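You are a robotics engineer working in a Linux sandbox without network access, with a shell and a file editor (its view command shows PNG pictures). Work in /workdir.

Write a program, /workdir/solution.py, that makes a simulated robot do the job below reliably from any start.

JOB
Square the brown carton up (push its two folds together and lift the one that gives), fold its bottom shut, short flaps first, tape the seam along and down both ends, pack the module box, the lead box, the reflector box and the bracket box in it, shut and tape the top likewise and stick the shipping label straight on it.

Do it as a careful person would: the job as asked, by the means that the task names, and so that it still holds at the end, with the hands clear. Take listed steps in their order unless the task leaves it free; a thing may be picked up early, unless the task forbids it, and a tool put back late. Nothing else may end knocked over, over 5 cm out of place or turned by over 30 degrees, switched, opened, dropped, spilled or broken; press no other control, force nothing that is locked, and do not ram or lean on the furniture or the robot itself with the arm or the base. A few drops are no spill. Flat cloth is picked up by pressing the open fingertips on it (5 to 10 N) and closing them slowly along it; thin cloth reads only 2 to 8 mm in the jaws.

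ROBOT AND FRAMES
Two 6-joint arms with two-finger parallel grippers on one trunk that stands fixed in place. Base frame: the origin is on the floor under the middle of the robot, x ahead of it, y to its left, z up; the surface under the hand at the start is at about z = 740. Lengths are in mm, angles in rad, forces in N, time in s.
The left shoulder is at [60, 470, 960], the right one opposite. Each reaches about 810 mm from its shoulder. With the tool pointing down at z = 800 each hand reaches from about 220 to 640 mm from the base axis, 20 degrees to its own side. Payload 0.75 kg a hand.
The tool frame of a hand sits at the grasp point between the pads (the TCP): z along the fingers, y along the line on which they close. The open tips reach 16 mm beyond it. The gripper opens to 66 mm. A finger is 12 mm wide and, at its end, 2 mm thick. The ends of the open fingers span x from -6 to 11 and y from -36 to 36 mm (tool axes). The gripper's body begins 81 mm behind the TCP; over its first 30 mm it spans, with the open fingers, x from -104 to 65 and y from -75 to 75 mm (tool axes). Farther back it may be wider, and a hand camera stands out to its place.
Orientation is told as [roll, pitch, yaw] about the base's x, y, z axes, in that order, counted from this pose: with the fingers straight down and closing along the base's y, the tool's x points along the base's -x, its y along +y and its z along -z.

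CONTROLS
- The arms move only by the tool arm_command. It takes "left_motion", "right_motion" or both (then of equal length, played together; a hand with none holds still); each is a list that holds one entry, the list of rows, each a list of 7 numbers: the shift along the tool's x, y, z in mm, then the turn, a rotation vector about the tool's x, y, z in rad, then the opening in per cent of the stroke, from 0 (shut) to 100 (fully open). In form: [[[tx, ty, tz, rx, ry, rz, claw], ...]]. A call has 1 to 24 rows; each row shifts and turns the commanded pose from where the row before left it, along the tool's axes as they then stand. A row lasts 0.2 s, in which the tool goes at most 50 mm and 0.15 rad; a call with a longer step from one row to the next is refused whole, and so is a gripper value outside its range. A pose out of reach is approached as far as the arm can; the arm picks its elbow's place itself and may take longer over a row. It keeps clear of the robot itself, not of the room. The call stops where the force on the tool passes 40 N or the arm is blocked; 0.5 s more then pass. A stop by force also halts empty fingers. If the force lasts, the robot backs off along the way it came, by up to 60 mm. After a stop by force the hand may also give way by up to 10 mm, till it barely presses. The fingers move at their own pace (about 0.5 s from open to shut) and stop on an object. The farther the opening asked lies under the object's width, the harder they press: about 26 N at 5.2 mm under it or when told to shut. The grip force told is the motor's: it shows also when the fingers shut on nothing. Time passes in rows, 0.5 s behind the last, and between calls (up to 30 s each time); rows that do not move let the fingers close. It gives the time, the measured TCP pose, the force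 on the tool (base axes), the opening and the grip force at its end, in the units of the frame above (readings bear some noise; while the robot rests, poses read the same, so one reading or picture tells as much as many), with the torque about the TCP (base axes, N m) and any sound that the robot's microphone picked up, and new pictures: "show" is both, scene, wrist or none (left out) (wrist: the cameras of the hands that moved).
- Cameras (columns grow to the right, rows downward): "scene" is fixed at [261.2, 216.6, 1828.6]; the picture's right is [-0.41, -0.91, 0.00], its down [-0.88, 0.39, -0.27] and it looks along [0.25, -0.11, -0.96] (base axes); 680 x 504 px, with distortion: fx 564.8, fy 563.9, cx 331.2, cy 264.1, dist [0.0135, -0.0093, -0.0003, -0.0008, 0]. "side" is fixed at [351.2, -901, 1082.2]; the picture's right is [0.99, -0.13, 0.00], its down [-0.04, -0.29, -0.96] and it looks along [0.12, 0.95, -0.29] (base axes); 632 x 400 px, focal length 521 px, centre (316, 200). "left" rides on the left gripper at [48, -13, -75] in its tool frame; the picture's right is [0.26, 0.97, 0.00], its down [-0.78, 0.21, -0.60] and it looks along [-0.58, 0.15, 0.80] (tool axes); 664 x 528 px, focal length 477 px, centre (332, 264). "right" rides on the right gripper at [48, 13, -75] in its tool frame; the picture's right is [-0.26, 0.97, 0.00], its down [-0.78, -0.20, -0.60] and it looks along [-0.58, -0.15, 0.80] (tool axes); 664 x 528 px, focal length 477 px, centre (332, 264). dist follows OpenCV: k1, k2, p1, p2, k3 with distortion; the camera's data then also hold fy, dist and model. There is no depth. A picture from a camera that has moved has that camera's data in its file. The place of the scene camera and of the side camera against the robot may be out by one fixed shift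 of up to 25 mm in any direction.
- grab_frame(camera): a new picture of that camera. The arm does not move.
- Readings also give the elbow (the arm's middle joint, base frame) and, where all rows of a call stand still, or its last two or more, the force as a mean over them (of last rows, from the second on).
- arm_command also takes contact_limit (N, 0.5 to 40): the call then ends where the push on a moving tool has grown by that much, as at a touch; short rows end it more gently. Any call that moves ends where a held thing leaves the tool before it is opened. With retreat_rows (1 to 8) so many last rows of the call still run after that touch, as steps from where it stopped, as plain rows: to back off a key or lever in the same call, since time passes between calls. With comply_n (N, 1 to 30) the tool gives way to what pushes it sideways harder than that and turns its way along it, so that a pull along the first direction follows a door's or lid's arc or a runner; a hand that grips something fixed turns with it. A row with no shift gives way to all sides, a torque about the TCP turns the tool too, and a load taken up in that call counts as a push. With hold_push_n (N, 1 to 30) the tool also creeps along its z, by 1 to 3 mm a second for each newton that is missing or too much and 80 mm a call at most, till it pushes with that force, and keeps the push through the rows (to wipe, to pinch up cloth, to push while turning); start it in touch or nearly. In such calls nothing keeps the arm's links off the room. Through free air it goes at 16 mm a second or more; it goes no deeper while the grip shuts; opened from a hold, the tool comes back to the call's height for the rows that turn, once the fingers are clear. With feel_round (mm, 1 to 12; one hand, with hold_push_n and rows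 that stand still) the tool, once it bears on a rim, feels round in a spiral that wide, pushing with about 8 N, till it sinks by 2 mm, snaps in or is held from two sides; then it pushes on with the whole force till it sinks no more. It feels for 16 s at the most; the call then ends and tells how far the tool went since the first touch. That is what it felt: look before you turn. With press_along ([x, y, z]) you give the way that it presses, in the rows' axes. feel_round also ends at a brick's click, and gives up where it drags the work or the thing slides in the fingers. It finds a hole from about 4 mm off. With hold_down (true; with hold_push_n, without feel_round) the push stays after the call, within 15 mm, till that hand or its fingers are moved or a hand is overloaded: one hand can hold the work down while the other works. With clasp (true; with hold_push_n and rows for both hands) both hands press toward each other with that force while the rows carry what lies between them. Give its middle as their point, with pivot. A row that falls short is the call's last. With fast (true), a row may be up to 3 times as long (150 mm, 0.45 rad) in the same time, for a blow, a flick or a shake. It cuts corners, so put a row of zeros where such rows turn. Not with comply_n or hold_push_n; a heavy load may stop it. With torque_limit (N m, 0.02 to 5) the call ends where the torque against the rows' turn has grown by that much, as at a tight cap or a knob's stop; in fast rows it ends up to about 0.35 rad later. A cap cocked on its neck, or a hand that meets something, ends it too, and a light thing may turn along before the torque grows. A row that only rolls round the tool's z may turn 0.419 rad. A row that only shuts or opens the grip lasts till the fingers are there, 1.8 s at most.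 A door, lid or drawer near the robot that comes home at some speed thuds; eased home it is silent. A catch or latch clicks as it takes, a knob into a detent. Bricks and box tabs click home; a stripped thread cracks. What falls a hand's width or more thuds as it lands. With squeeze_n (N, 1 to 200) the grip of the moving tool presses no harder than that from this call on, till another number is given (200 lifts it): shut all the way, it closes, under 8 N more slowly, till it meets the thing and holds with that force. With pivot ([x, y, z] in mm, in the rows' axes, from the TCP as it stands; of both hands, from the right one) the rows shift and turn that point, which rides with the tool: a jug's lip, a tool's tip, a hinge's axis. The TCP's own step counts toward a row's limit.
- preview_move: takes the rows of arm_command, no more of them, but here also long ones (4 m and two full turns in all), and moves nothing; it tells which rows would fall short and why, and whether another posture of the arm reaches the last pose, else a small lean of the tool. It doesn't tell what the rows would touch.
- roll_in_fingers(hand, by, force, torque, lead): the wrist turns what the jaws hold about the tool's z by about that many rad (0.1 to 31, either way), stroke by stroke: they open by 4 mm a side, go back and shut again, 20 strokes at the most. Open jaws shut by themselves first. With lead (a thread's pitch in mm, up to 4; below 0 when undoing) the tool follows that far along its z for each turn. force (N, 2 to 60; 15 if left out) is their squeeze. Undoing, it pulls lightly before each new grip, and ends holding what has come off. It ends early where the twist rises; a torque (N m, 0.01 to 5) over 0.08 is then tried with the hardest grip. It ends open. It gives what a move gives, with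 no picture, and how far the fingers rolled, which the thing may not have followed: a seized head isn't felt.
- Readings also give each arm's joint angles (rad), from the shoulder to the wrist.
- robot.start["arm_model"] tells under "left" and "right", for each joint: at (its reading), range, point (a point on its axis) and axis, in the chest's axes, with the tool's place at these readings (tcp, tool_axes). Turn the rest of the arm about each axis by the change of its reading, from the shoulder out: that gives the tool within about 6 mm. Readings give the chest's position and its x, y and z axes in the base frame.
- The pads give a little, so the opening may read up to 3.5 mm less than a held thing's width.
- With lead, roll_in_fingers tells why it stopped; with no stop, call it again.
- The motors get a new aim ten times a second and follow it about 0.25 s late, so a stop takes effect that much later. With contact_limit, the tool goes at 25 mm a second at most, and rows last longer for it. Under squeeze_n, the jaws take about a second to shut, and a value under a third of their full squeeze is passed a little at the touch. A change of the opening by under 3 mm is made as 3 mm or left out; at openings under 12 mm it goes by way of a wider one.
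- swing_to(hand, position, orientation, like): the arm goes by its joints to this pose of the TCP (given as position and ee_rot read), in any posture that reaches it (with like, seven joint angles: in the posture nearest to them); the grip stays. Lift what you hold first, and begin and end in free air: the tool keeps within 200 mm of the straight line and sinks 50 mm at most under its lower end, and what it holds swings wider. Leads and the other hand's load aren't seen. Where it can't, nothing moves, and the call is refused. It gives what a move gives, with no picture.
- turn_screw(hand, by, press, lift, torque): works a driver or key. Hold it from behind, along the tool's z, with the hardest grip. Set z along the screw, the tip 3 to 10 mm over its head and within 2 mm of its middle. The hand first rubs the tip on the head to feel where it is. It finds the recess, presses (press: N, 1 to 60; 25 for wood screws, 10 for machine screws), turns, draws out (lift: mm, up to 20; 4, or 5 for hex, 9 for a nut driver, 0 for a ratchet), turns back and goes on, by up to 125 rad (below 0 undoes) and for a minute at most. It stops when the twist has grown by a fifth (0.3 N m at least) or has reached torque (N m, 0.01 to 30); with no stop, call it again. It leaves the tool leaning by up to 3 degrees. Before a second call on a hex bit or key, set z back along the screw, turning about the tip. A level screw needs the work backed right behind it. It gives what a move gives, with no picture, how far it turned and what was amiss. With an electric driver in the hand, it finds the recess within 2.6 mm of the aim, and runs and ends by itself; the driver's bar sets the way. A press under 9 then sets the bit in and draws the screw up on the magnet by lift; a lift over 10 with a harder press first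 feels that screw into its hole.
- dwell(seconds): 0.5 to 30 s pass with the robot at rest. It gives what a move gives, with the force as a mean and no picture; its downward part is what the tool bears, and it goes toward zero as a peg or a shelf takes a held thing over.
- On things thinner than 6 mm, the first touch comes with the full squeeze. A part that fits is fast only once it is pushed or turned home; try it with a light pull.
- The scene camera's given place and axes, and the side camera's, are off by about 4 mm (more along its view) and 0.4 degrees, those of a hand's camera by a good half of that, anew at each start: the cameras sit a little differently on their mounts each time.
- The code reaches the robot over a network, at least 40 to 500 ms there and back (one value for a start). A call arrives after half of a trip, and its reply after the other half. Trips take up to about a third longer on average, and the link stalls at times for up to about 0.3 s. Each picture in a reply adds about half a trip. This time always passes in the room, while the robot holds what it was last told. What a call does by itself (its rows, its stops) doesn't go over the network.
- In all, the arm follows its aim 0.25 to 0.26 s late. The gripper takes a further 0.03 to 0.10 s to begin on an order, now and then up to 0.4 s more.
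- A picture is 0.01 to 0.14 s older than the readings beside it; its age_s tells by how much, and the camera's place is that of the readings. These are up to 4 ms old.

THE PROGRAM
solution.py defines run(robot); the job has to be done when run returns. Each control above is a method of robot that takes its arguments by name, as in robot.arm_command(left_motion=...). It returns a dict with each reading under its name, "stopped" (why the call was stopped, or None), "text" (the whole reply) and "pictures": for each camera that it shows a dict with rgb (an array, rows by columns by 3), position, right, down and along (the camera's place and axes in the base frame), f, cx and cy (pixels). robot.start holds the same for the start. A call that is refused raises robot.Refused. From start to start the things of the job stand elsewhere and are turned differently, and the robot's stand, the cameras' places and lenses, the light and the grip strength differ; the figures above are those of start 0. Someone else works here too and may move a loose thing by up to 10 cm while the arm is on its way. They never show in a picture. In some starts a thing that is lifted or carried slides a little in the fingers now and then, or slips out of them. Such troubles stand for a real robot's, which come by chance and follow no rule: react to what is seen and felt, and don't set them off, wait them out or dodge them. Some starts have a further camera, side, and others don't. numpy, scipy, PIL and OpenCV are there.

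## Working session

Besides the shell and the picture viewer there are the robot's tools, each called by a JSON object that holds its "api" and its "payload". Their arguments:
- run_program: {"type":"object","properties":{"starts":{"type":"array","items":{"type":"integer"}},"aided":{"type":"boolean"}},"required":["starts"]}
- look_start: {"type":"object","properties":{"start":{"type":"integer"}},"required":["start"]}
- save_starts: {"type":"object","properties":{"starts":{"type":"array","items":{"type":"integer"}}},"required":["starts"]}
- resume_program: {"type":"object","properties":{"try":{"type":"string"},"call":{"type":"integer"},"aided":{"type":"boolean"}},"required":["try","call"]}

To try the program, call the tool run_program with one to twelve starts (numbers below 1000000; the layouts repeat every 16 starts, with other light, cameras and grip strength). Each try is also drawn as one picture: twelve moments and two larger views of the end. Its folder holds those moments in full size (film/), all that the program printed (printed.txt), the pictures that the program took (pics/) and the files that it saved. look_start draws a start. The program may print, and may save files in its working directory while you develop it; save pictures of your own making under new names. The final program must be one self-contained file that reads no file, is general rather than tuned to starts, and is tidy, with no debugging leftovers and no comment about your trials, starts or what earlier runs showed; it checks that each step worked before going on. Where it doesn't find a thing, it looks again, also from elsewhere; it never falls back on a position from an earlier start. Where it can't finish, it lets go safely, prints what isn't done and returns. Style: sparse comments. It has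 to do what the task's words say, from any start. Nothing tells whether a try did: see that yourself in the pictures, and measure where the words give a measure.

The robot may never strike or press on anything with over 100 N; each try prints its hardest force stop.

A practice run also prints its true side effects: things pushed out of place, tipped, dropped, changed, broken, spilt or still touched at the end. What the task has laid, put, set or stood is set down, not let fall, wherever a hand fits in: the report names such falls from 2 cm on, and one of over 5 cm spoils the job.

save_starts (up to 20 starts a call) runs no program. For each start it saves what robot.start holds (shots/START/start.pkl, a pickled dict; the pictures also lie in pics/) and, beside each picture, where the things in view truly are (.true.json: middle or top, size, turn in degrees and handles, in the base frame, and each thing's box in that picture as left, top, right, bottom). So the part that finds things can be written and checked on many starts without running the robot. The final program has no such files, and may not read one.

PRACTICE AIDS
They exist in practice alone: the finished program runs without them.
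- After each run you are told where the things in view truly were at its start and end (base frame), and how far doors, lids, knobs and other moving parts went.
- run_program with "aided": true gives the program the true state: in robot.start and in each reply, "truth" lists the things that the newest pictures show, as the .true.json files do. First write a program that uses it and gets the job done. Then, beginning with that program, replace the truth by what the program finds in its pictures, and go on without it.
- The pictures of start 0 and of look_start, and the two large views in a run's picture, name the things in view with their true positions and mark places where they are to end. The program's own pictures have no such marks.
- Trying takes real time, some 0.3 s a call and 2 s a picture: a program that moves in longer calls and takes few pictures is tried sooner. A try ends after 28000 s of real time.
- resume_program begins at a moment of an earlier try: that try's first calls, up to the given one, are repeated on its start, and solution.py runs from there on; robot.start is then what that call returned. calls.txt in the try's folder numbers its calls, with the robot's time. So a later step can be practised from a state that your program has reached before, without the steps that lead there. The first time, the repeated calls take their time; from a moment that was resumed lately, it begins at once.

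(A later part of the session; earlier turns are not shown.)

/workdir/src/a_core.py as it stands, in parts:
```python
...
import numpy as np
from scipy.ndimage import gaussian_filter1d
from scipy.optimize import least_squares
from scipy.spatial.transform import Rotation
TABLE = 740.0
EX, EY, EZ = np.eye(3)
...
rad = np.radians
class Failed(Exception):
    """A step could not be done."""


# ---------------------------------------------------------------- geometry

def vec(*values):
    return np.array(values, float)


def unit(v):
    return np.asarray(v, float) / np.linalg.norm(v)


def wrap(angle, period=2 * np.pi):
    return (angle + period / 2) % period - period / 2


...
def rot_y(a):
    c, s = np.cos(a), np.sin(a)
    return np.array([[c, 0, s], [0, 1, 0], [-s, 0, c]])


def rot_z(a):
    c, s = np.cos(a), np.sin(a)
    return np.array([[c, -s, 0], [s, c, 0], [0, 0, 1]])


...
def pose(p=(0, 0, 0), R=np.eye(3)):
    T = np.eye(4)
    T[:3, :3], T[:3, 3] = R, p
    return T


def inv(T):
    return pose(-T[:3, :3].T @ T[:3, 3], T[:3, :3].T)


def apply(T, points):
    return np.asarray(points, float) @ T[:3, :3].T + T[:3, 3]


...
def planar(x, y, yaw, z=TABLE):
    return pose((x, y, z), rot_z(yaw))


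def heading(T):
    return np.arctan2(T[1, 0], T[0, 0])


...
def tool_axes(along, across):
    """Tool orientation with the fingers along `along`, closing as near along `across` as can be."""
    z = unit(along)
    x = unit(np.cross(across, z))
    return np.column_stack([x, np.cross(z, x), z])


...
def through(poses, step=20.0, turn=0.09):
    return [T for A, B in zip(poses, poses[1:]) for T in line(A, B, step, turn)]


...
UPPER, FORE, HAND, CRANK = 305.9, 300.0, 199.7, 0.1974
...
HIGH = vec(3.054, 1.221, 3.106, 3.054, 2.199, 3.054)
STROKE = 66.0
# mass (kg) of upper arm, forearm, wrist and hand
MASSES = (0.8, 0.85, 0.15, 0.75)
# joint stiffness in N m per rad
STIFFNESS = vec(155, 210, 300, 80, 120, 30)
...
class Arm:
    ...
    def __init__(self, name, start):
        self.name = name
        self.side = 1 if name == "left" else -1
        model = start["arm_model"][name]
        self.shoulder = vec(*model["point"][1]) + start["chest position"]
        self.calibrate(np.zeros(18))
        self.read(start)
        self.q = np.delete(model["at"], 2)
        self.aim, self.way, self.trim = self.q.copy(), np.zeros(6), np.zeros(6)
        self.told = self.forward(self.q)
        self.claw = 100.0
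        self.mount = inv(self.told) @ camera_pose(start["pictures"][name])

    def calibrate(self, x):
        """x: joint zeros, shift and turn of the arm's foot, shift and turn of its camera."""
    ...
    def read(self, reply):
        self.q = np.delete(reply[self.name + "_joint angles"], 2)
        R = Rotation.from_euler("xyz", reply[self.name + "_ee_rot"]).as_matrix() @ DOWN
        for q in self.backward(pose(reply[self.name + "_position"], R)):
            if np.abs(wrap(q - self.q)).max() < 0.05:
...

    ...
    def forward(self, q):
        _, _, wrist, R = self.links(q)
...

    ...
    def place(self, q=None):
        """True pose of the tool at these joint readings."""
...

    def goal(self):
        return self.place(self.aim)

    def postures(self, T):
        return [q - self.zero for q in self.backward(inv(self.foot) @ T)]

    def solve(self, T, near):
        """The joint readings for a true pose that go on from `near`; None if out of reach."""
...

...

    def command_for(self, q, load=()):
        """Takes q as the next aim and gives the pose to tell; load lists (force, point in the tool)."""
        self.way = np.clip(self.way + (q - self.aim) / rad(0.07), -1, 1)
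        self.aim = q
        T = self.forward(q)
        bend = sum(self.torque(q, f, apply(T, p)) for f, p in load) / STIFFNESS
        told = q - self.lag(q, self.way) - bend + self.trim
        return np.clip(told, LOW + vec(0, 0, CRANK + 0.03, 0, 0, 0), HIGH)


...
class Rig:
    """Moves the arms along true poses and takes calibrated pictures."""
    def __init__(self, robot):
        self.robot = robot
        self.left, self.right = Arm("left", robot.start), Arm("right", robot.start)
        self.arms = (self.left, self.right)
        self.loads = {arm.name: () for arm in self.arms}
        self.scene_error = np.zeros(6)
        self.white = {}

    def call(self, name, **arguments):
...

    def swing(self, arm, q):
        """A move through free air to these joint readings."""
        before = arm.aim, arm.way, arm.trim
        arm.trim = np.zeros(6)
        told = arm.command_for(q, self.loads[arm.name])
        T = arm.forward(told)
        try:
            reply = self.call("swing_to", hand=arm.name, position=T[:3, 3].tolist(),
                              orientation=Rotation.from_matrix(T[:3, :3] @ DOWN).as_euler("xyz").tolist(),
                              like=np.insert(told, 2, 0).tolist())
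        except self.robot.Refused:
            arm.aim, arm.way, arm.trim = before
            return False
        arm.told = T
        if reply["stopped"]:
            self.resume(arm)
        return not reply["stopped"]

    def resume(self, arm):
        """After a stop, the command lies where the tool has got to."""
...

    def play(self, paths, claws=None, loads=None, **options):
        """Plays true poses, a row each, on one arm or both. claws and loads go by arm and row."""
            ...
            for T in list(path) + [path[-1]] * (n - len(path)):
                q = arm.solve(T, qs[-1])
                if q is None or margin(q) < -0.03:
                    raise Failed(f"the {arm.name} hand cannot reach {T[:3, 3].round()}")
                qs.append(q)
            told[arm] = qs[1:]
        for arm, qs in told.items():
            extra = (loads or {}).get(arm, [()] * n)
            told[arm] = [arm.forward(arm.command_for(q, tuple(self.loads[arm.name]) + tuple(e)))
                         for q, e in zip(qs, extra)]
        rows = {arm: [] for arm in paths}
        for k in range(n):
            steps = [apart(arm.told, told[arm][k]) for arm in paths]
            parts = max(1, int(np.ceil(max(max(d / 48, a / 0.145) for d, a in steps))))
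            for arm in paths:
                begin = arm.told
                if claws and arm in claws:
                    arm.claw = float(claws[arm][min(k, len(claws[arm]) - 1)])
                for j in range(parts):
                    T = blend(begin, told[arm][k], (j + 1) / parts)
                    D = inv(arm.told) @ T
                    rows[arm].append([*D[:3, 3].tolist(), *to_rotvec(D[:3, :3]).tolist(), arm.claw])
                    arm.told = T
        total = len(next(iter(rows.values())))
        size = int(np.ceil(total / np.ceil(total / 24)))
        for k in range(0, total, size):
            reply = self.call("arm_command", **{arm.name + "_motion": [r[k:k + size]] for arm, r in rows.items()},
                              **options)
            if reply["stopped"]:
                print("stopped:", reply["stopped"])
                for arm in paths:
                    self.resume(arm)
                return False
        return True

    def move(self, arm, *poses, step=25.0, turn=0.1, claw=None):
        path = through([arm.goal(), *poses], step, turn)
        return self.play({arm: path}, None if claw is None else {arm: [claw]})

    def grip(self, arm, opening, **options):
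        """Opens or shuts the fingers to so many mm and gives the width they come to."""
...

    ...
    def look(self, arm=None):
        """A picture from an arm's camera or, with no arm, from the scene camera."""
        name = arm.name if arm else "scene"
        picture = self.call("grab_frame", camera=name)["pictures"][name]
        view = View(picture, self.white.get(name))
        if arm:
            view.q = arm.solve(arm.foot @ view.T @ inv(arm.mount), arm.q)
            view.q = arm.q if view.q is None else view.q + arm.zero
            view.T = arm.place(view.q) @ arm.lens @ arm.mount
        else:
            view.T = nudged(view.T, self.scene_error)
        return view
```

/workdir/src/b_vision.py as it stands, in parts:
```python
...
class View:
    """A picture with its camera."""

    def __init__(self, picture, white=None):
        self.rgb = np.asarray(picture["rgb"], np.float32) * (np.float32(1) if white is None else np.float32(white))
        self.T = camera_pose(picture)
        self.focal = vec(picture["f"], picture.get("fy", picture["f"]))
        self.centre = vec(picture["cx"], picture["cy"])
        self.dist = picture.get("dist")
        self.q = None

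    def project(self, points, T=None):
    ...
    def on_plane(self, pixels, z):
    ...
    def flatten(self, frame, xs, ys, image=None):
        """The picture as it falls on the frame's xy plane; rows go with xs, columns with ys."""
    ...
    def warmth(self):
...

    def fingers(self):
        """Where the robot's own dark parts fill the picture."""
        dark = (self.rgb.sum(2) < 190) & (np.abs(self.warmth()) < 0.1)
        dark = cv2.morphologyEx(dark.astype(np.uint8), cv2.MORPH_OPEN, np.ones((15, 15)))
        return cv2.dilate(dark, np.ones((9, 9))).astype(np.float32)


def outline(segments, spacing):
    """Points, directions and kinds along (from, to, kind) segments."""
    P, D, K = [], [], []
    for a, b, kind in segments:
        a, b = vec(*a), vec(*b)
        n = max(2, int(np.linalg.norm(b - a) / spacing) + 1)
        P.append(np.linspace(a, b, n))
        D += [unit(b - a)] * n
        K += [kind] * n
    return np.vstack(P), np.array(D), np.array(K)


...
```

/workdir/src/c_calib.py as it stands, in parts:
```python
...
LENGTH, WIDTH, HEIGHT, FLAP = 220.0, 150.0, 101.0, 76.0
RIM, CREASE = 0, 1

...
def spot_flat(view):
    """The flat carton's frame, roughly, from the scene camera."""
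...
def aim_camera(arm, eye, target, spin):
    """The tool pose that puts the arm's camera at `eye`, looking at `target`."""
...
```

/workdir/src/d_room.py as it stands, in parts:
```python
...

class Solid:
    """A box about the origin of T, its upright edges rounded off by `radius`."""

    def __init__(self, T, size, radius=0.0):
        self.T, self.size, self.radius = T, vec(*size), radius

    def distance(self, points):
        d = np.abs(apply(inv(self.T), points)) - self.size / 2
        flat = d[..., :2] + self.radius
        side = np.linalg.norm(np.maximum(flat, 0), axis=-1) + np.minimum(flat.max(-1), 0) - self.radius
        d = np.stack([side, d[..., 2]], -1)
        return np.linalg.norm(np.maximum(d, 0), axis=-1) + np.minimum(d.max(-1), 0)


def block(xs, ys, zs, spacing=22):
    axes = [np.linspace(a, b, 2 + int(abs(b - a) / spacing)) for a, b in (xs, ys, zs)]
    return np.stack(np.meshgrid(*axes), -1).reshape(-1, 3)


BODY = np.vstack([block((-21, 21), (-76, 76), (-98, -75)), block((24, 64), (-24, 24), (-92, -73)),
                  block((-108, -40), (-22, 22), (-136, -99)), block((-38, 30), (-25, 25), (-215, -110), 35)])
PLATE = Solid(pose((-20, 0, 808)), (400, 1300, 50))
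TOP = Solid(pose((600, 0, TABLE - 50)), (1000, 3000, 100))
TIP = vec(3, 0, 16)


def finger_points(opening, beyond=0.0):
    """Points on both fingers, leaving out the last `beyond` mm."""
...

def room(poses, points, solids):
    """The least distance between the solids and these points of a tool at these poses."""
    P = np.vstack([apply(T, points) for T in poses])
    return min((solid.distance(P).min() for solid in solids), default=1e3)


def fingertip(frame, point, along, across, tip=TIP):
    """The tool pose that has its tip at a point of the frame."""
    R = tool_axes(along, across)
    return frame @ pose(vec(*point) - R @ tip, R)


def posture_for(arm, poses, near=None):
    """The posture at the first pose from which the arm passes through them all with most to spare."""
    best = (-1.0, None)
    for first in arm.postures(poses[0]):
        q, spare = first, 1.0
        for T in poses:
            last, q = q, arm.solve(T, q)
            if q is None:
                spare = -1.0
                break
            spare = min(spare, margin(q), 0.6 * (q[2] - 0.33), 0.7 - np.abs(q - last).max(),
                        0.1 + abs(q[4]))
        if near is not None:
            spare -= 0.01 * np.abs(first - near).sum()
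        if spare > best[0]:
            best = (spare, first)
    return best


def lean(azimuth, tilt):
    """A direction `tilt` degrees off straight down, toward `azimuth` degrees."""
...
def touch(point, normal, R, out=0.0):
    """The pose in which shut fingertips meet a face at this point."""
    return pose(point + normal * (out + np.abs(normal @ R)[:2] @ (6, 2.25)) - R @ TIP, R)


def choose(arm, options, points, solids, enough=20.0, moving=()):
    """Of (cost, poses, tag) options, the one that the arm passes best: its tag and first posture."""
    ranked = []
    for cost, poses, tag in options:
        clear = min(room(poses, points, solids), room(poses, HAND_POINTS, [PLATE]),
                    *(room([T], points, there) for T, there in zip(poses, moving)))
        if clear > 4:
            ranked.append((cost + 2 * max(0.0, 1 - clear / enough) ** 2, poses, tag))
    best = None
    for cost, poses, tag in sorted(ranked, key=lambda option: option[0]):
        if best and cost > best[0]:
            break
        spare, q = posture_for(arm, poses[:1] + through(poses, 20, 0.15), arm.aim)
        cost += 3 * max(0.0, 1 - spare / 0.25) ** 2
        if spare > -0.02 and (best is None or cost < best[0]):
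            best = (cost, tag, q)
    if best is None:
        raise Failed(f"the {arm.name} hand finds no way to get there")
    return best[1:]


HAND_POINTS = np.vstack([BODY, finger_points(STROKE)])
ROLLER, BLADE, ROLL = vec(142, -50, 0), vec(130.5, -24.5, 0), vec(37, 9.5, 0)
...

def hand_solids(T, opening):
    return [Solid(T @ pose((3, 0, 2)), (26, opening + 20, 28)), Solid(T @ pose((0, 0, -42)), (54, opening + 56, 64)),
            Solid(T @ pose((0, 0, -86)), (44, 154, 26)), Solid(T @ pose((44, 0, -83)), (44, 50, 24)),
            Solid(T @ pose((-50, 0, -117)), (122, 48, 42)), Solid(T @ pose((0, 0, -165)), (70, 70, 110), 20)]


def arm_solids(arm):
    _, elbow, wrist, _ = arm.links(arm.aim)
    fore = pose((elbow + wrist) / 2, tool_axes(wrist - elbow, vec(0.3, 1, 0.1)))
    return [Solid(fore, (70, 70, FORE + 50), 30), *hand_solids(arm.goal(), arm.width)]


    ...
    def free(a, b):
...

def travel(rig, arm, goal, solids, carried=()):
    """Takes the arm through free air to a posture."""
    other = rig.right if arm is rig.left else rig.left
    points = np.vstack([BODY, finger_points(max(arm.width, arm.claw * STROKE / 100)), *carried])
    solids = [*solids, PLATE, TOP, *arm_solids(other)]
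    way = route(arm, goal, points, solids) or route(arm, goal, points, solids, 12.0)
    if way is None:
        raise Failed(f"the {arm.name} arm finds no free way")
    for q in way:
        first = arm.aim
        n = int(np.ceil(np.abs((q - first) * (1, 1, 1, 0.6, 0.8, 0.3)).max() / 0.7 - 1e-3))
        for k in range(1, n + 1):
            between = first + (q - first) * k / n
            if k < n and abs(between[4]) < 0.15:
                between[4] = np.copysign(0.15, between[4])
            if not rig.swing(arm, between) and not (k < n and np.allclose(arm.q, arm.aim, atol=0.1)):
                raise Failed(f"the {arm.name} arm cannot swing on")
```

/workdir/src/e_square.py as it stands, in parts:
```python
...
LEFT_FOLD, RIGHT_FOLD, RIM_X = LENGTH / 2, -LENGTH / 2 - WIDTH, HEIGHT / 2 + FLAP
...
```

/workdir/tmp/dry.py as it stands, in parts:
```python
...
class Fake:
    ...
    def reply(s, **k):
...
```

```bash
cd /workdir; mkdir -p old; cp -r src old/src_v1
git mv 2>/dev/null; mv src/d_room.py src/b_room.py; mv src/b_vision.py src/c_vision.py; mv src/c_calib.py src/d_calib.py; rm src/e_square.py; mv src/kin.py old/
python3 - <<'E'
import re
p='/workdir/src/a_core.py'; s=open(p).read()
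s=s.replace('''from scipy.ndimage import gaussian_filter1d
''','''from scipy.ndimage import gaussian_filter1d, map_coordinates
''')
s=s.replace('''    """A step could not be done."""
''','''    """A step could not be done."""


def check(condition, trouble):
    if not condition:
        raise Failed(trouble)
''')
s=s.replace('''        self.claw = 100.0
''','''        self.claw = 100.0
        self.load = []
        self.carried = np.zeros((0, 3))
''')
s=s.replace('''        self.loads = {arm.name: () for arm in self.arms}
''','')
s=s.replace('''    def command_for(self, q, load=()):
        """Takes q as the next aim and gives the pose to tell; load lists (force, point in the tool)."""
''','''    def command_for(self, q, load=()):
        """Takes q as the next aim and gives the angles to tell; a load is (force, point in the tool)."""
''').replace("for f, p in load) / STIFFNESS","for f, p in (*self.load, *load)) / STIFFNESS")
s=s.replace("told = arm.command_for(q, self.loads[arm.name])","told = arm.command_for(q)")
s=s.replace('''            told[arm] = [arm.forward(arm.command_for(q, tuple(self.loads[arm.name]) + tuple(e)))
                         for q, e in zip(qs, extra)]
''','''            told[arm] = [arm.forward(arm.command_for(q, e)) for q, e in zip(qs, extra)]
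''')
s=s.replace('''                print("stopped:", reply["stopped"])
                for arm in paths:
                    self.resume(arm)
                return False
        return True

    def move(self, arm, *poses, step=25.0, turn=0.1, claw=None):
        path = through([arm.goal(), *poses], step, turn)
        return self.play({arm: path}, None if claw is None else {arm: [claw]})
''','''                for arm in paths:
                    self.resume(arm)
                raise Failed(reply["stopped"])

    def move(self, arm, *poses, step=25.0, turn=0.1):
        self.play({arm: through([arm.goal(), *poses], step, turn)})

    def wait(self, seconds):
        for _ in range(int(np.ceil(seconds / 30))):
            self.call("dwell", seconds=min(seconds, 30))
''')
s=s.replace('''        arm.told = T
        if reply["stopped"]:
            self.resume(arm)
        return not reply["stopped"]
''','''        arm.told = T
        if reply["stopped"]:
            self.resume(arm)
            raise Failed(reply["stopped"])
        return True
''').replace('''"""A move through free air to these joint readings."""''','''"""A move through free air to these joint readings; False if the robot refuses it."""''')
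s=s.replace('''        self.arms = (self.left, self.right)
''','''        self.arms = (self.left, self.right)
''').replace('''    def swing(self, arm, q):''','''    def other(self, arm):
        return self.right if arm is self.left else self.left

    def swing(self, arm, q):''')
s=s.replace('''    def goal(self):
        return self.place(self.aim)
''','''    def goal(self):
        return self.place(self.aim)

    def miss(self):
        """How far the fingertips rest from their aim."""
        return apply(self.place(), TIP) - apply(self.goal(), TIP)
''').replace("STROKE = 66.0\n","STROKE = 66.0\nTIP = vec(3, 0, 16)\n")
s=s.replace('''        view = View(picture, self.white.get(name))
''','''        view = View(picture, self.white.get(name), arm)
''')
open(p,'w').write(s)

p='/workdir/src/b_room.py'; s=open(p).read()
s=s.replace("TIP = vec(3, 0, 16)\n","")
s=s.replace('''        return np.linalg.norm(np.maximum(d, 0), axis=-1) + np.minimum(d.max(-1), 0)

''','''        return np.linalg.norm(np.maximum(d, 0), axis=-1) + np.minimum(d.max(-1), 0)

    def corners(self):
        ring = RING if self.radius else RING[3::6]
        ring = np.sign(ring) * (self.size[:2] / 2 - self.radius) + self.radius * ring
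        return apply(self.T, [(x, y, z * self.size[2] / 2) for z in (-1, 1) for x, y in ring])

    def points(self, spacing=22):
        return apply(self.T, block(*[(-half, half) for half in self.size / 2], spacing))

''',1)
s=s.replace('''class Solid:''','''RING = np.array([(np.cos(a), np.sin(a)) for a in rad(np.arange(7.5, 360, 15))])


class Solid:''')
i=s.index('def fingertip('); j=s.index('def posture_for(')
s=s[:i]+'''def tip_at(point, R, tip=TIP):
    """The tool pose that has this tip at this point."""
    return pose(vec(*point) - R @ tip, R)


'''+s[j:]
s=s.replace('''    return pose(point + normal * (out + np.abs(normal @ R)[:2] @ (6, 2.25)) - R @ TIP, R)''','''    return tip_at(point + normal * (out + np.abs(normal @ R)[:2] @ (6, 2.25)), R)''')
i=s.index('HAND_POINTS = np'); j=s.index('def hand_solids(')
s=s[:i]+s[j:]
s=s.replace('''def room(poses''','''OPEN_HAND, SHUT_HAND = (np.vstack([BODY, finger_points(opening)]) for opening in (STROKE, 0))


def room(poses''').replace('HAND_POINTS','OPEN_HAND')
s=s.replace('''    return [Solid(fore, (70, 70, FORE + 50), 30), *hand_solids(arm.goal(), arm.width)]''','''    upper = pose((elbow + arm.shoulder) / 2, tool_axes(elbow - arm.shoulder, vec(0.3, 1, 0.1)))
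    return [Solid(fore, (70, 70, FORE + 50), 30), Solid(upper, (80, 80, UPPER + 50), 30),
            *hand_solids(arm.goal(), arm.width)]''')
s=s.replace('''def travel(rig, arm, goal, solids, carried=()):
    """Takes the arm through free air to a posture."""
    other = rig.right if arm is rig.left else rig.left
    points = np.vstack([BODY, finger_points(max(arm.width, arm.claw * STROKE / 100)), *carried])
    solids = [*solids, PLATE, TOP, *arm_solids(other)]
''','''def travel(rig, arm, goal, solids):
    """Takes the arm through free air to a posture."""
    points = np.vstack([BODY, finger_points(max(arm.width, arm.claw * STROKE / 100)), arm.carried])
    solids = [*solids, PLATE, TOP, *arm_solids(rig.other(arm))]
''').replace('''    if way is None:
        raise Failed(f"the {arm.name} arm finds no free way")
''','''    check(way, f"the {arm.name} arm finds no free way")
''').replace('''            if not rig.swing(arm, between) and not (k < n and np.allclose(arm.q, arm.aim, atol=0.1)):
                raise Failed(f"the {arm.name} arm cannot swing on")
''','''            check(rig.swing(arm, between) or k < n, f"the {arm.name} arm cannot swing on")
''').replace('''    if best is None:
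        raise Failed(f"the {arm.name} hand finds no way to get there")
''','''    check(best, f"the {arm.name} hand finds no way to get there")
''')
open(p,'w').write(s)

p='/workdir/src/c_vision.py'; s=open(p).read()
s=s.replace("def __init__(self, picture, white=None):","def __init__(self, picture, white=None, arm=None):").replace("        self.q = None\n","        self.arm, self.q = arm, None\n")
s=s.replace('''    def fingers(self):''','''    def colours(self):
        """Hue (-30 to 330 degrees), saturation and value."""
        h, s, v = cv2.split(cv2.cvtColor(cv2.GaussianBlur(self.rgb, (0, 0), 0.6) / 255, cv2.COLOR_RGB2HSV))
        return (h + 30) % 360 - 30, s, v

    def tinted(self, low, high, saturation):
        h, s, v = self.colours()
        return (h > low) & (h < high) & (s > saturation) & (v > 0.12)

    def pale(self):
        _, s, v = self.colours()
        return (s < 0.16) & (v > 0.68)

    def shade(self, solids, grow=0):
        """Where the solids lie in the picture."""
        mask = np.zeros(self.rgb.shape[:2], np.uint8)
        for solid in solids:
            corners = solid.corners()
            if apply(inv(self.T), corners)[:, 2].max() > 20:
                pixels = np.clip(self.project(corners), -5000, 5000)
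                cv2.fillConvexPoly(mask, cv2.convexHull(np.int32(np.round(pixels * 16))), 1, shift=4)
        return grown(mask, grow)

    def fingers(self):''')
s=s.replace('''def outline(segments''','''def grown(mask, by):
    return cv2.dilate(mask.astype(np.uint8), np.ones((2 * by + 1, 2 * by + 1))) > 0


def blobs(mask, least):
    """The mask with its larger patches filled out to their hulls, and the patches' middles."""
    filled, middles = np.zeros(mask.shape, np.uint8), []
    closed = cv2.morphologyEx(mask.astype(np.uint8), cv2.MORPH_CLOSE, np.ones((5, 5)))
    for contour in cv2.findContours(closed, cv2.RETR_EXTERNAL, cv2.CHAIN_APPROX_SIMPLE)[0]:
        hull = cv2.convexHull(contour)
        m = cv2.moments(hull)
        if m["m00"] > least:
            cv2.fillConvexPoly(filled, hull, 1)
            middles.append(vec(m["m10"], m["m01"]) / m["m00"])
    return filled > 0, middles


def agreement(view, solids, mask, hidden):
    """How well the solids cover the mask about them, and how much of them is in sight."""
    model = view.shade(solids)
    seen = model & ~hidden
    either = seen | (mask & ~hidden & grown(model, 4 + int(np.sqrt(model.sum()) / 8)))
    whole = np.vstack([view.project(solid.corners()) for solid in solids])
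    framed = np.clip(whole, 0, mask.shape[::-1])
    inside = np.divide(*(cv2.contourArea(cv2.convexHull(np.float32(u))) + 1 for u in (framed, whole)))
    return (seen & mask).sum() / (either.sum() + 1), inside * seen.sum() / (model.sum() + 1)


def contour_of(view, solids, hidden):
    """The solids' outer contour as weights on their corners, with its normals."""
    corners = [view.project(solid.corners()) for solid in solids]
    total, first = sum(len(u) for u in corners), 0
    weights, normals = [np.zeros((0, total))], [np.zeros((0, 2))]
    for u in corners:
        hull = cv2.convexHull(np.float32(u), returnPoints=False).ravel()
        for i, j in zip(hull, np.roll(hull, -1)):
            n = int(min(np.linalg.norm(u[j] - u[i]) / 3 + 0.6, 60))
            if n:
                w = np.zeros((n, total))
                w[:, first + j] = (np.arange(n) + 0.5) / n
                w[:, first + i] = 1 - w[:, first + j]
                weights.append(w)
                normals.append([unit((u[j] - u[i])[::-1] * (1, -1))] * n)
        first += len(u)
    weights, normals = np.vstack(weights), np.vstack(normals)
    beyond = weights @ np.vstack(corners) + 2.5 * normals
    covered = map_coordinates(np.uint8(view.shade(solids) | hidden), beyond.T[::-1], order=0, cval=1)
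    return weights[covered == 0], normals[covered == 0]


def fit_outline(view, mask, hidden, shape, guess, spread):
    """The values for which the solids of shape(values) have the mask's outline."""
    gap = np.subtract(*(cv2.distanceTransform(np.uint8(m), cv2.DIST_L2, 5) for m in (~mask, mask)))
    gap -= 0.5 * np.sign(gap)
    x, spread = vec(*guess), vec(*spread)

    def pixels(values):
        return view.project(np.vstack([solid.corners() for solid in shape(values)]))

    for scale in (24, 16, 12, 8, 6, 4, 3, 2, 1.5, 1.2, 1.2):
        weights, normals = contour_of(view, shape(x), hidden)
        u = pixels(x)
        off = map_coordinates(gap, (weights @ u).T[::-1], order=1, mode="nearest")
        J = np.column_stack([(weights @ (pixels(x + 0.01 * step) - u) * normals).sum(1) * 100
                             for step in np.diag(spread)])
        w = 0.5 / (1 + (off / scale) ** 2) / max(1, scale / 3)
        x = x - spread * np.linalg.solve(J.T * w @ J + np.eye(len(x)), J.T @ (w * off) + (x - guess) / spread)
    return x


def best_fit(view, mask, hidden, shape, guesses, spread, fits=2):
    """Fits from the likeliest guesses. Gives the agreement, the share in sight and the values."""
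    ranked = sorted(guesses, key=lambda x: -np.prod(agreement(view, shape(x), mask, hidden)))
    fitted = [fit_outline(view, mask, hidden, shape, guess, spread) for guess in ranked[:fits]]
    found = [(*agreement(view, shape(x), mask, hidden), x) for x in fitted]
    return max(found, key=lambda f: f[0] * min(1.0, 2 * f[1]), default=(0.0, 0.0, None))


def outline(segments''')
open(p,'w').write(s)
E
cat > src/e_things.py <<'E'


# ---------------------------------------------------------------- the things of the job

BOXES = {"module box": (150, 58, 36), "lead box": (80, 55, 30),
         "reflector box": (70, 52, 22), "bracket box": (76, 44, 32)}
# hue from, hue to, least saturation
TINTS = {"module box": (17, 37, 0.52), "lead box": (41, 66, 0.42), "reflector box": (-18, 14, 0.4),
         "bracket box": (210, 242, 0.42), "tape gun": (-18, 14, 0.42)}
ROLLER, ROLL, HANDLE = vec(142, -50, 0), vec(37, 9.5, 0), vec(-88.5, -18, 0)
GUN_LEVEL, LABEL_LEVEL = 29.0, 75.0
LABEL = (114, 76, 0.4)
CARD_THICK = 3.4
# heights of the long flaps' hinges, standing on the open top flaps and on the shut bottom
BOTTOM_UP, UPRIGHT = FLAP + HEIGHT, HEIGHT + CARD_THICK / 2


def gun_solids(T):
    return [Solid(T @ pose(ROLL), (106, 106, 58), 53), Solid(T @ pose(HANDLE), (130, 22, 34)),
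            Solid(T @ pose(ROLLER), (24, 24, 54), 12), Solid(T @ pose((108, -22, 0), rot_z(-0.6)), (85, 44, 54))]


def gun_red(T):
    return [Solid(T @ pose(ROLL + 24.5 * EZ), (72, 72, 2), 36), Solid(T @ pose(HANDLE), (129, 22, 34), 3)]


def board_plate(T, thick=4.0):
    return [Solid(T @ pose(R=rot_y(BOARD_LEAN)) @ pose((thick / 2, 0, BOARD[1] / 2)), (thick, *BOARD))]


BOARD, BOARD_LEAN = (420, 290), rad(35)


class Carton:
    """Where the carton is and how it is folded. Its frame has x along the seam and z toward the open end.

    Sides 0 to 3 face +y, -x, -y and +x. Angles are in degrees.
    """

    def __init__(self, place, level=BOTTOM_UP, angle=90.0, lying=False, short=0.0, long=0.0):
        self.place, self.level, self.angle, self.lying = place, level, angle, lying
        self.short, self.long = short, long

    def but(self, **changes):
        return Carton(**{**vars(self), **changes})

    def frame(self):
        """A lying carton's place is the middle of the wall beneath, with x toward its top flaps."""
        if not self.lying:
            return self.place
        a = rad(self.angle)
        return self.place @ pose((RIM_X, -WIDTH / 2 * np.cos(a), WIDTH / 2 * np.sin(a) + CARD_THICK),
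                                 np.column_stack([-EY, EZ, -EX]))

    def corner(self, k):
        a = rad(self.angle)
        ahead = LENGTH / 2 * (1 - 2 * (k % 2)) + WIDTH / 2 * np.cos(a)
        return vec(ahead, WIDTH / 2 * np.sin(a), 0) * (1 - 2 * (k % 4 // 2))

    def wall(self, k):
        """A frame at the foot of a side, in the middle of the card, with x inward."""
        a, b = self.corner(k), self.corner(k + 1)
        along = unit(a - b)
        inward = np.cross(along, EZ)
        return self.frame() @ pose((a + b - CARD_THICK * inward) / 2, np.column_stack([inward, along, EZ]))

    def flap(self, k, fold):
        """A frame in a flap's hinge, with z along the flap and x out of its inner face."""
        return self.wall(k) @ pose((0, 0, self.level - 4 * (k % 2)), rot_y(rad(fold)))

    def panels(self, thick=CARD_THICK, sides=range(4)):
        """Walls and flaps, thickened outward."""
        found, out = [], (CARD_THICK - thick) / 2
        for k in sides:
            span, fold = (WIDTH, self.short) if k % 2 else (LENGTH, self.long)
            overlap = 2 * CARD_THICK * np.sin(rad(self.angle))
            found += [Solid(self.wall(k) @ pose((out, 0, self.level / 2)), (thick, span + overlap, self.level)),
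                      Solid(self.flap(k, fold) @ pose((out, 0, FLAP / 2)), (thick, span - 6, FLAP))]
        return found

    def seen(self):
        floor = [Solid(self.place @ pose((0, 0, 4)), (LENGTH, WIDTH, 8))] * (self.level == UPRIGHT)
        lid = [Solid(self.place @ pose((0, 0, self.level)), (LENGTH, WIDTH, 2))] * (self.long > 80)
        return self.panels() + floor + lid

    def bulk(self):
        T = self.place
        corners = apply(inv(T), np.vstack([panel.corners() for panel in self.panels()]))
        low, high = corners.min(0), corners.max(0)
        return Solid(T @ pose((low + high) / 2), high - low)


def flat_values(T):
    return vec(T[0, 3], T[1, 3], heading(T))


class Job:
    """What is known of the table."""

    def __init__(self, rig):
        self.rig = rig
        self.carton = None
        self.places, self.sizes = {}, {name: vec(*size) for name, size in BOXES.items()}
        self.board, self.edge = None, None
        self.packed = {}
        self.held = {}

    def shape(self, name, T):
        if name == "tape gun":
            return gun_solids(T)
        if name == "label":
            return [Solid(T, (*LABEL[:2], 4)), Solid(T @ pose((26, 0, -LABEL_LEVEL / 2)), (122, 124, LABEL_LEVEL))]
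        return [Solid(T, self.sizes[name])]

    def solids(self, *skip):
        """All that stands on the table but the carton."""
        found = [solid for name, T in self.places.items() if name not in skip for solid in self.shape(name, T)]
        return found + ([] if self.board is None else board_plate(self.board, 120.0))

    def in_hands(self):
        return [solid for arm, (name, hold) in self.held.items()
                for solid in self.shape(name, arm.place() @ inv(hold))]

    def hidden(self, view, solids):
        arms = [solid for arm in self.rig.arms if arm is not view.arm for solid in arm_solids(arm)]
        mask = view.shade(arms + [PLATE], 4) | view.shade(solids, 2)
        return mask | (view.fingers() > 0) if view.arm else mask

    def go(self, arm, posture, opening=None):
        """Takes an arm through free air to a posture."""
        if opening is not None and abs(arm.claw * STROKE / 100 - opening) > 1:
            self.rig.grip(arm, opening)
        beside = [solid for other, (name, hold) in self.held.items() if other is not arm
                  for solid in self.shape(name, other.place() @ inv(hold))]
        travel(self.rig, arm, posture, self.solids() + beside + [self.carton.bulk()])

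    def park(self, *arms):
        for arm in arms or self.rig.arms:
            if arm not in self.held and np.abs(arm.aim - parked(arm)).max() > 0.05:
                self.go(arm, parked(arm))

    def peek(self, arm, target, directions, distance=260.0):
        """A hand camera's picture of the target; directions list (azimuth, tilt) as for lean, best first."""
        options = []
        for k, (azimuth, tilt) in enumerate(directions):
            for spin in (180, 0, 90, 270):
                T = aim_camera(arm, target - distance * lean(azimuth, tilt), target, rad(azimuth + spin + 1))
                options.append((k / 4, [T], None))
        solids = self.solids() + self.in_hands() + [self.carton.bulk(), TOP] + arm_solids(self.rig.other(arm))
        self.go(arm, choose(arm, options, OPEN_HAND, solids, 40)[1], STROKE)
        self.rig.wait(0.5)
        return self.rig.look(arm)

    def on_table(self, point):
        return self.edge - 20 < point[0] < self.edge + 560 and abs(point[1]) < 720

    def sight(self, view, name):
        """Looks for a thing in a picture. Gives its pose, or None."""
        others = [] if name == "label" else self.solids(name)[:-1] + [self.carton.bulk()]
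        hidden = self.hidden(view, [solid for solid in others if self.may_cover(view, solid, name)])
        if name == "label":
            forms = [(vec(*LABEL), LABEL_LEVEL)]
        elif name == "tape gun":
            forms = [(None, GUN_LEVEL)]
        else:
            a, b, c = BOXES[name]
            forms = [(vec(*size), size[2] / 2) for size in ((a, b, c), (a, c, b), (b, c, a))]
        mask, middles = blobs((view.pale() if name == "label" else view.tinted(*TINTS[name])) & ~hidden, 120)
        for size, level in forms:
            def shape(x):
                T = planar(*x, TABLE + level)
                return gun_red(T) if size is None else [Solid(T, size)]

            guesses = []
            for middle in middles:
                point = view.on_plane(middle, TABLE + (54 if size is None else level))
                if self.on_table(point):
                    for yaw in rad(np.arange(-180, 180, 15) if size is None else np.arange(-90, 90, 30)):
                        guesses.append(vec(*(point - rot_z(yaw) @ ROLL * (size is None))[:2], yaw))
            if name in self.places:
                guesses.append(flat_values(self.places[name]))
            fit, share, x = best_fit(view, mask, hidden, shape, guesses, (30, 30, 0.5), 3)
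            if fit > 0.8 and share > 0.55:
                if name in BOXES:
                    self.sizes[name] = size
                return planar(*x, TABLE + level)
        return None

    def may_cover(self, view, solid, name):
        """Whether a solid can stand before a thing or be taken for it."""
        if name not in self.places or not view.arm or name in ("module box", "tape gun", "reflector box"):
            return True
        return np.linalg.norm(solid.T[:3, 3] - view.T[:3, 3]) < np.linalg.norm(self.places[name][:3, 3] - view.T[:3, 3])

    def sight_carton(self, view, expected, free=(), wide=True):
        """Fits the carton to a picture, with these of its angles free. Gives it, or None."""
        def carton(x):
            return expected.but(place=planar(*x[:3]), **dict(zip(free, x[3:])))

        mask = cv2.GaussianBlur(view.warmth(), (0, 0), 0.7) > 0.052
        hidden = self.hidden(view, self.solids()[:-1] + self.in_hands())
        first = np.r_[flat_values(expected.place), [getattr(expected, name) for name in free]]
        spread = (30, 30, 0.3, *[15] * len(free))
        fit, share, x = best_fit(view, mask, hidden, lambda v: carton(v).seen(), [first], spread)
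        if fit < 0.93 and wide:
            steps = [np.r_[dx, dy, rad(turn), [0] * len(free)] for dx in range(-120, 121, 40)
                     for dy in range(-120, 121, 40) for turn in (-40, -20, 0, 20, 40)]
            fit, share, x = best_fit(view, mask, hidden, lambda v: carton(v).seen(),
                                     [x] + [first + step for step in steps], spread, 5)
        return carton(x) if fit > 0.88 and share > 0.4 else None

    def sight_fixtures(self, view):
        """Finds the table's front edge and the instruction board."""
        xs, ys = np.arange(120, 420, 2.0), np.arange(-450, 450, 4.0)
        top = view.flatten(pose((0, 0, TABLE)), xs, ys, np.float32(view.tinted(185, 240, 0.09)))
        self.edge = xs[np.argmax(np.convolve(top.mean(1) > 0.25, np.ones(10))[9:] > 9.5)]
        mask, _ = blobs(view.pale(), 6000)
        guesses = [vec(self.edge + dx, y, 0) for dx in (440, 490, 540) for y in (-150, -75, 0, 75, 150)]
        fit, _, x = best_fit(view, mask, self.hidden(view, []), lambda v: board_plate(planar(*v)), guesses, (40, 60, 0.2))
        check(fit > 0.75, "the instruction board is not in sight")
        self.board = planar(*x)
E
cat > tmp/t8.py <<'E'
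exec(open('/workdir/tmp/lib.py').read())
T=pickle.load(open('tmp/truth.pkl','rb'))
class FR:
    class Refused(Exception): pass
def setup(s):
    st=pickle.load(open(f'shots/{s}/start.pkl','rb')); r=FR(); r.start=st; rig=Rig(r)
    v=View(st['pictures']['scene']); hsv=cv2.cvtColor(v.flatten(pose((0,0,760)),np.arange(150,600,2.0),np.arange(-300,300,2.0))/255,cv2.COLOR_RGB2HSV)
    card=(hsv[...,0]>20)&(hsv[...,0]<45)&(hsv[...,1]>0.28)&(hsv[...,1]<0.6)&(hsv[...,2]>0.25)
    c=np.median(v.flatten(pose((0,0,760)),np.arange(150,600,2.0),np.arange(-300,300,2.0))[card],0)
    t=T[s]; t=t if isinstance(t,dict) else {o['name']:o for o in t}
    return rig, View(st['pictures']['scene'], vec(170,140,103)/c), t
if __name__=='__main__':
  for s in range(16):
    rig,v,t=setup(s); job=Job(rig); job.sight_fixtures(v)
    mask,_=blobs(v.pale(),6000); hid=job.hidden(v,[])
    def shape(x): return [Solid(planar(*x[:3]) @ pose(R=rot_y(x[5])) @ pose((2,0,x[4]/2)),(4,x[3],x[4]))]
    x=fit_outline(v,mask,hid,shape,np.r_[flat_values(job.board),420,290,0.6],(40,60,.2,40,40,.2))
    print(s,job.edge,flat_values(job.board)*(1,1,57.3),x*(1,1,57.3,1,1,57.3),np.round(agreement(v,shape(x),mask,hid),2), v.T[:3,3])
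E
cat >> src/d_calib.py <<'E'
E
sed -i 's/^RIM, CREASE = 0, 1/RIM_X = HEIGHT \/ 2 + FLAP\nRIM, CREASE = 0, 1/' src/d_calib.py; python3 tmp/t8.py
```

```text
0 302.0 [786.9   3.9  -1.6] [784.9   1.   -0.1 423.8 304.9  29.8] [1.  0.9] [ 261.2  216.6 1828.6]
1 294.0 [781.3  35.8   0. ] [779.7  37.    0.7 427.9 304.   30.8] [1. 1.] [  96.5  108.3 1811.3]
2 242.0 [731.7  49.3  -2.3] [730.3  49.4  -1.4 425.7 306.5  29.1] [1.  0.9] [  83.5  472.2 2111.7]
3 188.0 [674.3  68.2  -1.1] [671.7  62.4  -0.1 427.5 308.5  29.3] [1.  0.8] [ 233.8  238.4 1817.9]
4 282.0 [768.2   6.7  -1.5] [765.6   3.2  -0.1 426.6 306.4  29.4] [1.  0.9] [ 241.9  283.5 1823.6]
5 230.0 [697.3 -24.3  -3.7] [696.  -29.3  -3.  428.7 304.4  30.5] [1.  0.8] [ 218.8  176.5 1804.2]
6 192.0 [ 653.4 -159.5   -9.2] [ 647.  -155.7   -8.   426.8  304.9   30.1] [1. 1.] [   8.9 -154.2 1801.3]
7 254.0 [729.5  72.   -2. ] [729.5  65.7  -2.3 429.3 290.   29.7] [1.  0.8] [ 108.8   91.3 1826.3]
8 288.0 [ 776.2 -158.8   -1.5] [ 773.1 -159.5    0.1  425.3  307.2   29.4] [1.  0.9] [ 306.9  207.2 1792.3]
9 232.0 [675.  -30.8   5.2] [673.  -27.5   5.3 425.8 303.   30.2] [0.9 1. ] [ 232.3  -48.7 1849.2]
10 244.0 [ 695.7 -205.5    4.3] [ 689.5 -211.3    8.   430.6  310.1   29.6] [1.  0.8] [  13.6   44.2 1790. ]
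11 262.0 [748.8 -37.6  -1. ] [747.  -41.6  -0.  428.3 308.6  29. ] [1.  0.9] [  73.7  257.7 2141.6]
12 294.0 [769.3 -21.    0.7] [768.7 -22.4   1.3 422.2 303.9  29.6] [1.  0.9] [ 264.7  164.2 1843.2]
13 246.0 [734.8 -54.9  -0.6] [731.7 -50.4   0.1 428.4 305.3  30.3] [1. 1.] [ 206.6   -3.2 1863.8]
14 294.0 [728.  -81.2   6.2] [728.5 -85.    6.2 427.8 290.   29.9] [1.  0.7] [ 273.7   43.7 1812.9]
15 226.0 [660.6 -86.1  -9.1] [659.7 -91.2  -9.  428.9 304.4  30.3] [1.  0.8] [ 163.2  114.9 1860.3]
```

```bash
cd /workdir; sed -i 's/^BOARD, BOARD_LEAN = (420, 290), rad(35)/BOARD, BOARD_LEAN = (427, 305), rad(30)/' src/e_things.py
cat > tmp/t9.py <<'E'
__name__='x'
exec(open('/workdir/tmp/t8.py').read())
ims=[]
for s in range(16):
    t0=time.time()
    rig,v,t=setup(s); job=Job(rig); job.sight_fixtures(v)
    job.carton=Carton(spot_flat(v),angle=2,lying=True)
    c=job.sight_carton(v,job.carton,('angle',))
    out=f'{s} carton '+('None' if c is None else f'{flat_values(c.place)*(1,1,57.3)} {c.angle:.1f}')
    if c: job.carton=c
    for name in ('tape gun','label',*BOXES):
        P=job.sight(v,name)
        k={'tape gun':'red tape gun','label':'shipping label'}.get(name,name)
        if P is None: out+=f' | {name[:4]} -'; continue
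        job.places[name]=P
        if k in t: out+=f' | {name[:4]} {(P[:2,3]-t[k]["centre"][:2]).round().astype(int)} {np.degrees(wrap(heading(P)-rad(t[k]["yaw"]+90*(name=="label")),np.pi)):.0f}'
        else: out+=f' | {name[:4]} ? {(flat_values(P)*(1,1,57.3)).round()}'
        if name in BOXES and job.sizes[name][2]!=BOXES[name][2]: out+=' TIPPED'
    print(out, f'{time.time()-t0:.1f}s')
E
python3 tmp/t9.py
```

```text
0 carton [428.6  86.7  25.8] 2.1 | tape [15  2] -1 | labe [16  3] -1 | modu [15  2] -0 | lead [16  3] -0 | refl - | brac [17  1] 1 1.0s
1 carton [482.5 142.    0.7] 2.2 | tape [ 11 -15] -0 | labe [  6 -11] 0 | modu [  6 -12] -0 | lead [  6 -13] -1 | refl - | brac [ 12 -20] 1 1.3s
2 carton [438.6 140.8 -18.1] 2.2 | tape ? [ 523. -201.   -0.] | labe [ 6 13] 1 | modu [ 5 16] 0 | lead - | refl [ 7 16] -1 | brac - 1.0s
3 carton [390.1 131.5 -20.4] 0.6 | tape ? [ 493. -160.    4.] | labe [ 4 17] 1 | modu [ 0 20] -0 | lead - | refl - | brac - 2.4s
4 carton [470.4 112.1  -0.2] 2.7 | tape - | labe [102 372] -2 | modu [-9 27] 9 TIPPED | lead [-3  7] 1 | refl [  16 -728] 9 | brac [-8  4] -0 1.2s
5 carton [388.7 146.9   3.4] 5.0 | tape - | labe - | modu - | lead [-6 -9] -1 | refl - | brac - 1.2s
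6 carton [312.9  29.3   2.1] -3.3 | tape - | labe [  7 -12] -0 | modu [ 5 -8] -1 | lead [ 6 -8] 3 | refl [ 112 -741] 18 | brac - 1.1s
7 carton [409.5  20.8  16.5] -15.9 | tape - | labe - | modu [21 12] -1 | lead [21 10] -0 | refl [ 150 -758] 29 | brac - 2.3s
8 carton [477.6 -55.7   0.8] 0.1 | tape ? [ 507. -419.   -1.] | labe [ 3 -5] -1 | modu [ 0 -4] 1 | lead - | refl [ 2 -5] 0 | brac [  3 -11] -0 1.1s
9 carton [425.4  31.6 -10.5] 1.4 | tape ? [ 457. -275. -100.] | labe [ -2 -12] -0 | modu [ -3 -10] -0 | lead [ -3 -10] -0 | refl - | brac [ -7 -15] -1 2.1s
10 carton [447.6   4.3  11.7] 5.5 | tape - | labe - | modu [12 16] 0 | lead [-5 17] 1 TIPPED | refl - | brac - 1.0s
11 carton [450.2  67.1   0.1] 2.3 | tape - | labe - | modu - | lead - | refl [26 17] -0 | brac [23  5] -2 1.0s
12 carton [433.4  90.9  19.8] 0.7 | tape ? [ 561. -267.  -22.] | labe [ 5 -6] 0 | modu [  5 -55] 2 TIPPED | lead [ 6 -4] 1 | refl - | brac [ 6 -6] 0 1.0s
13 carton [434.   54.5   0.3] 5.4 | tape ? [ 465. -313.    0.] | labe [11  3] 0 | modu [8 2] 1 | lead [10  3] 0 | refl [8 7] 1 | brac [12 -6] -0 0.9s
14 carton [446.4 105.3  -0.1] 3.3 | tape ? [ 527. -275.    1.] | labe [10 -9] -0 | modu [ 8 -8] 0 | lead [10 -7] 1 | refl [ 9 -8] 0 | brac [  6 -15] 1 0.8s
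15 carton [441.5  42.3  -0.9] 0.9 | tape - | labe [-10  -9] 1 | modu [-13 -12] 1 | lead [-10 -11] 1 | refl [-13 -12] 1 | brac [ -2 -20] 1 0.9s
```

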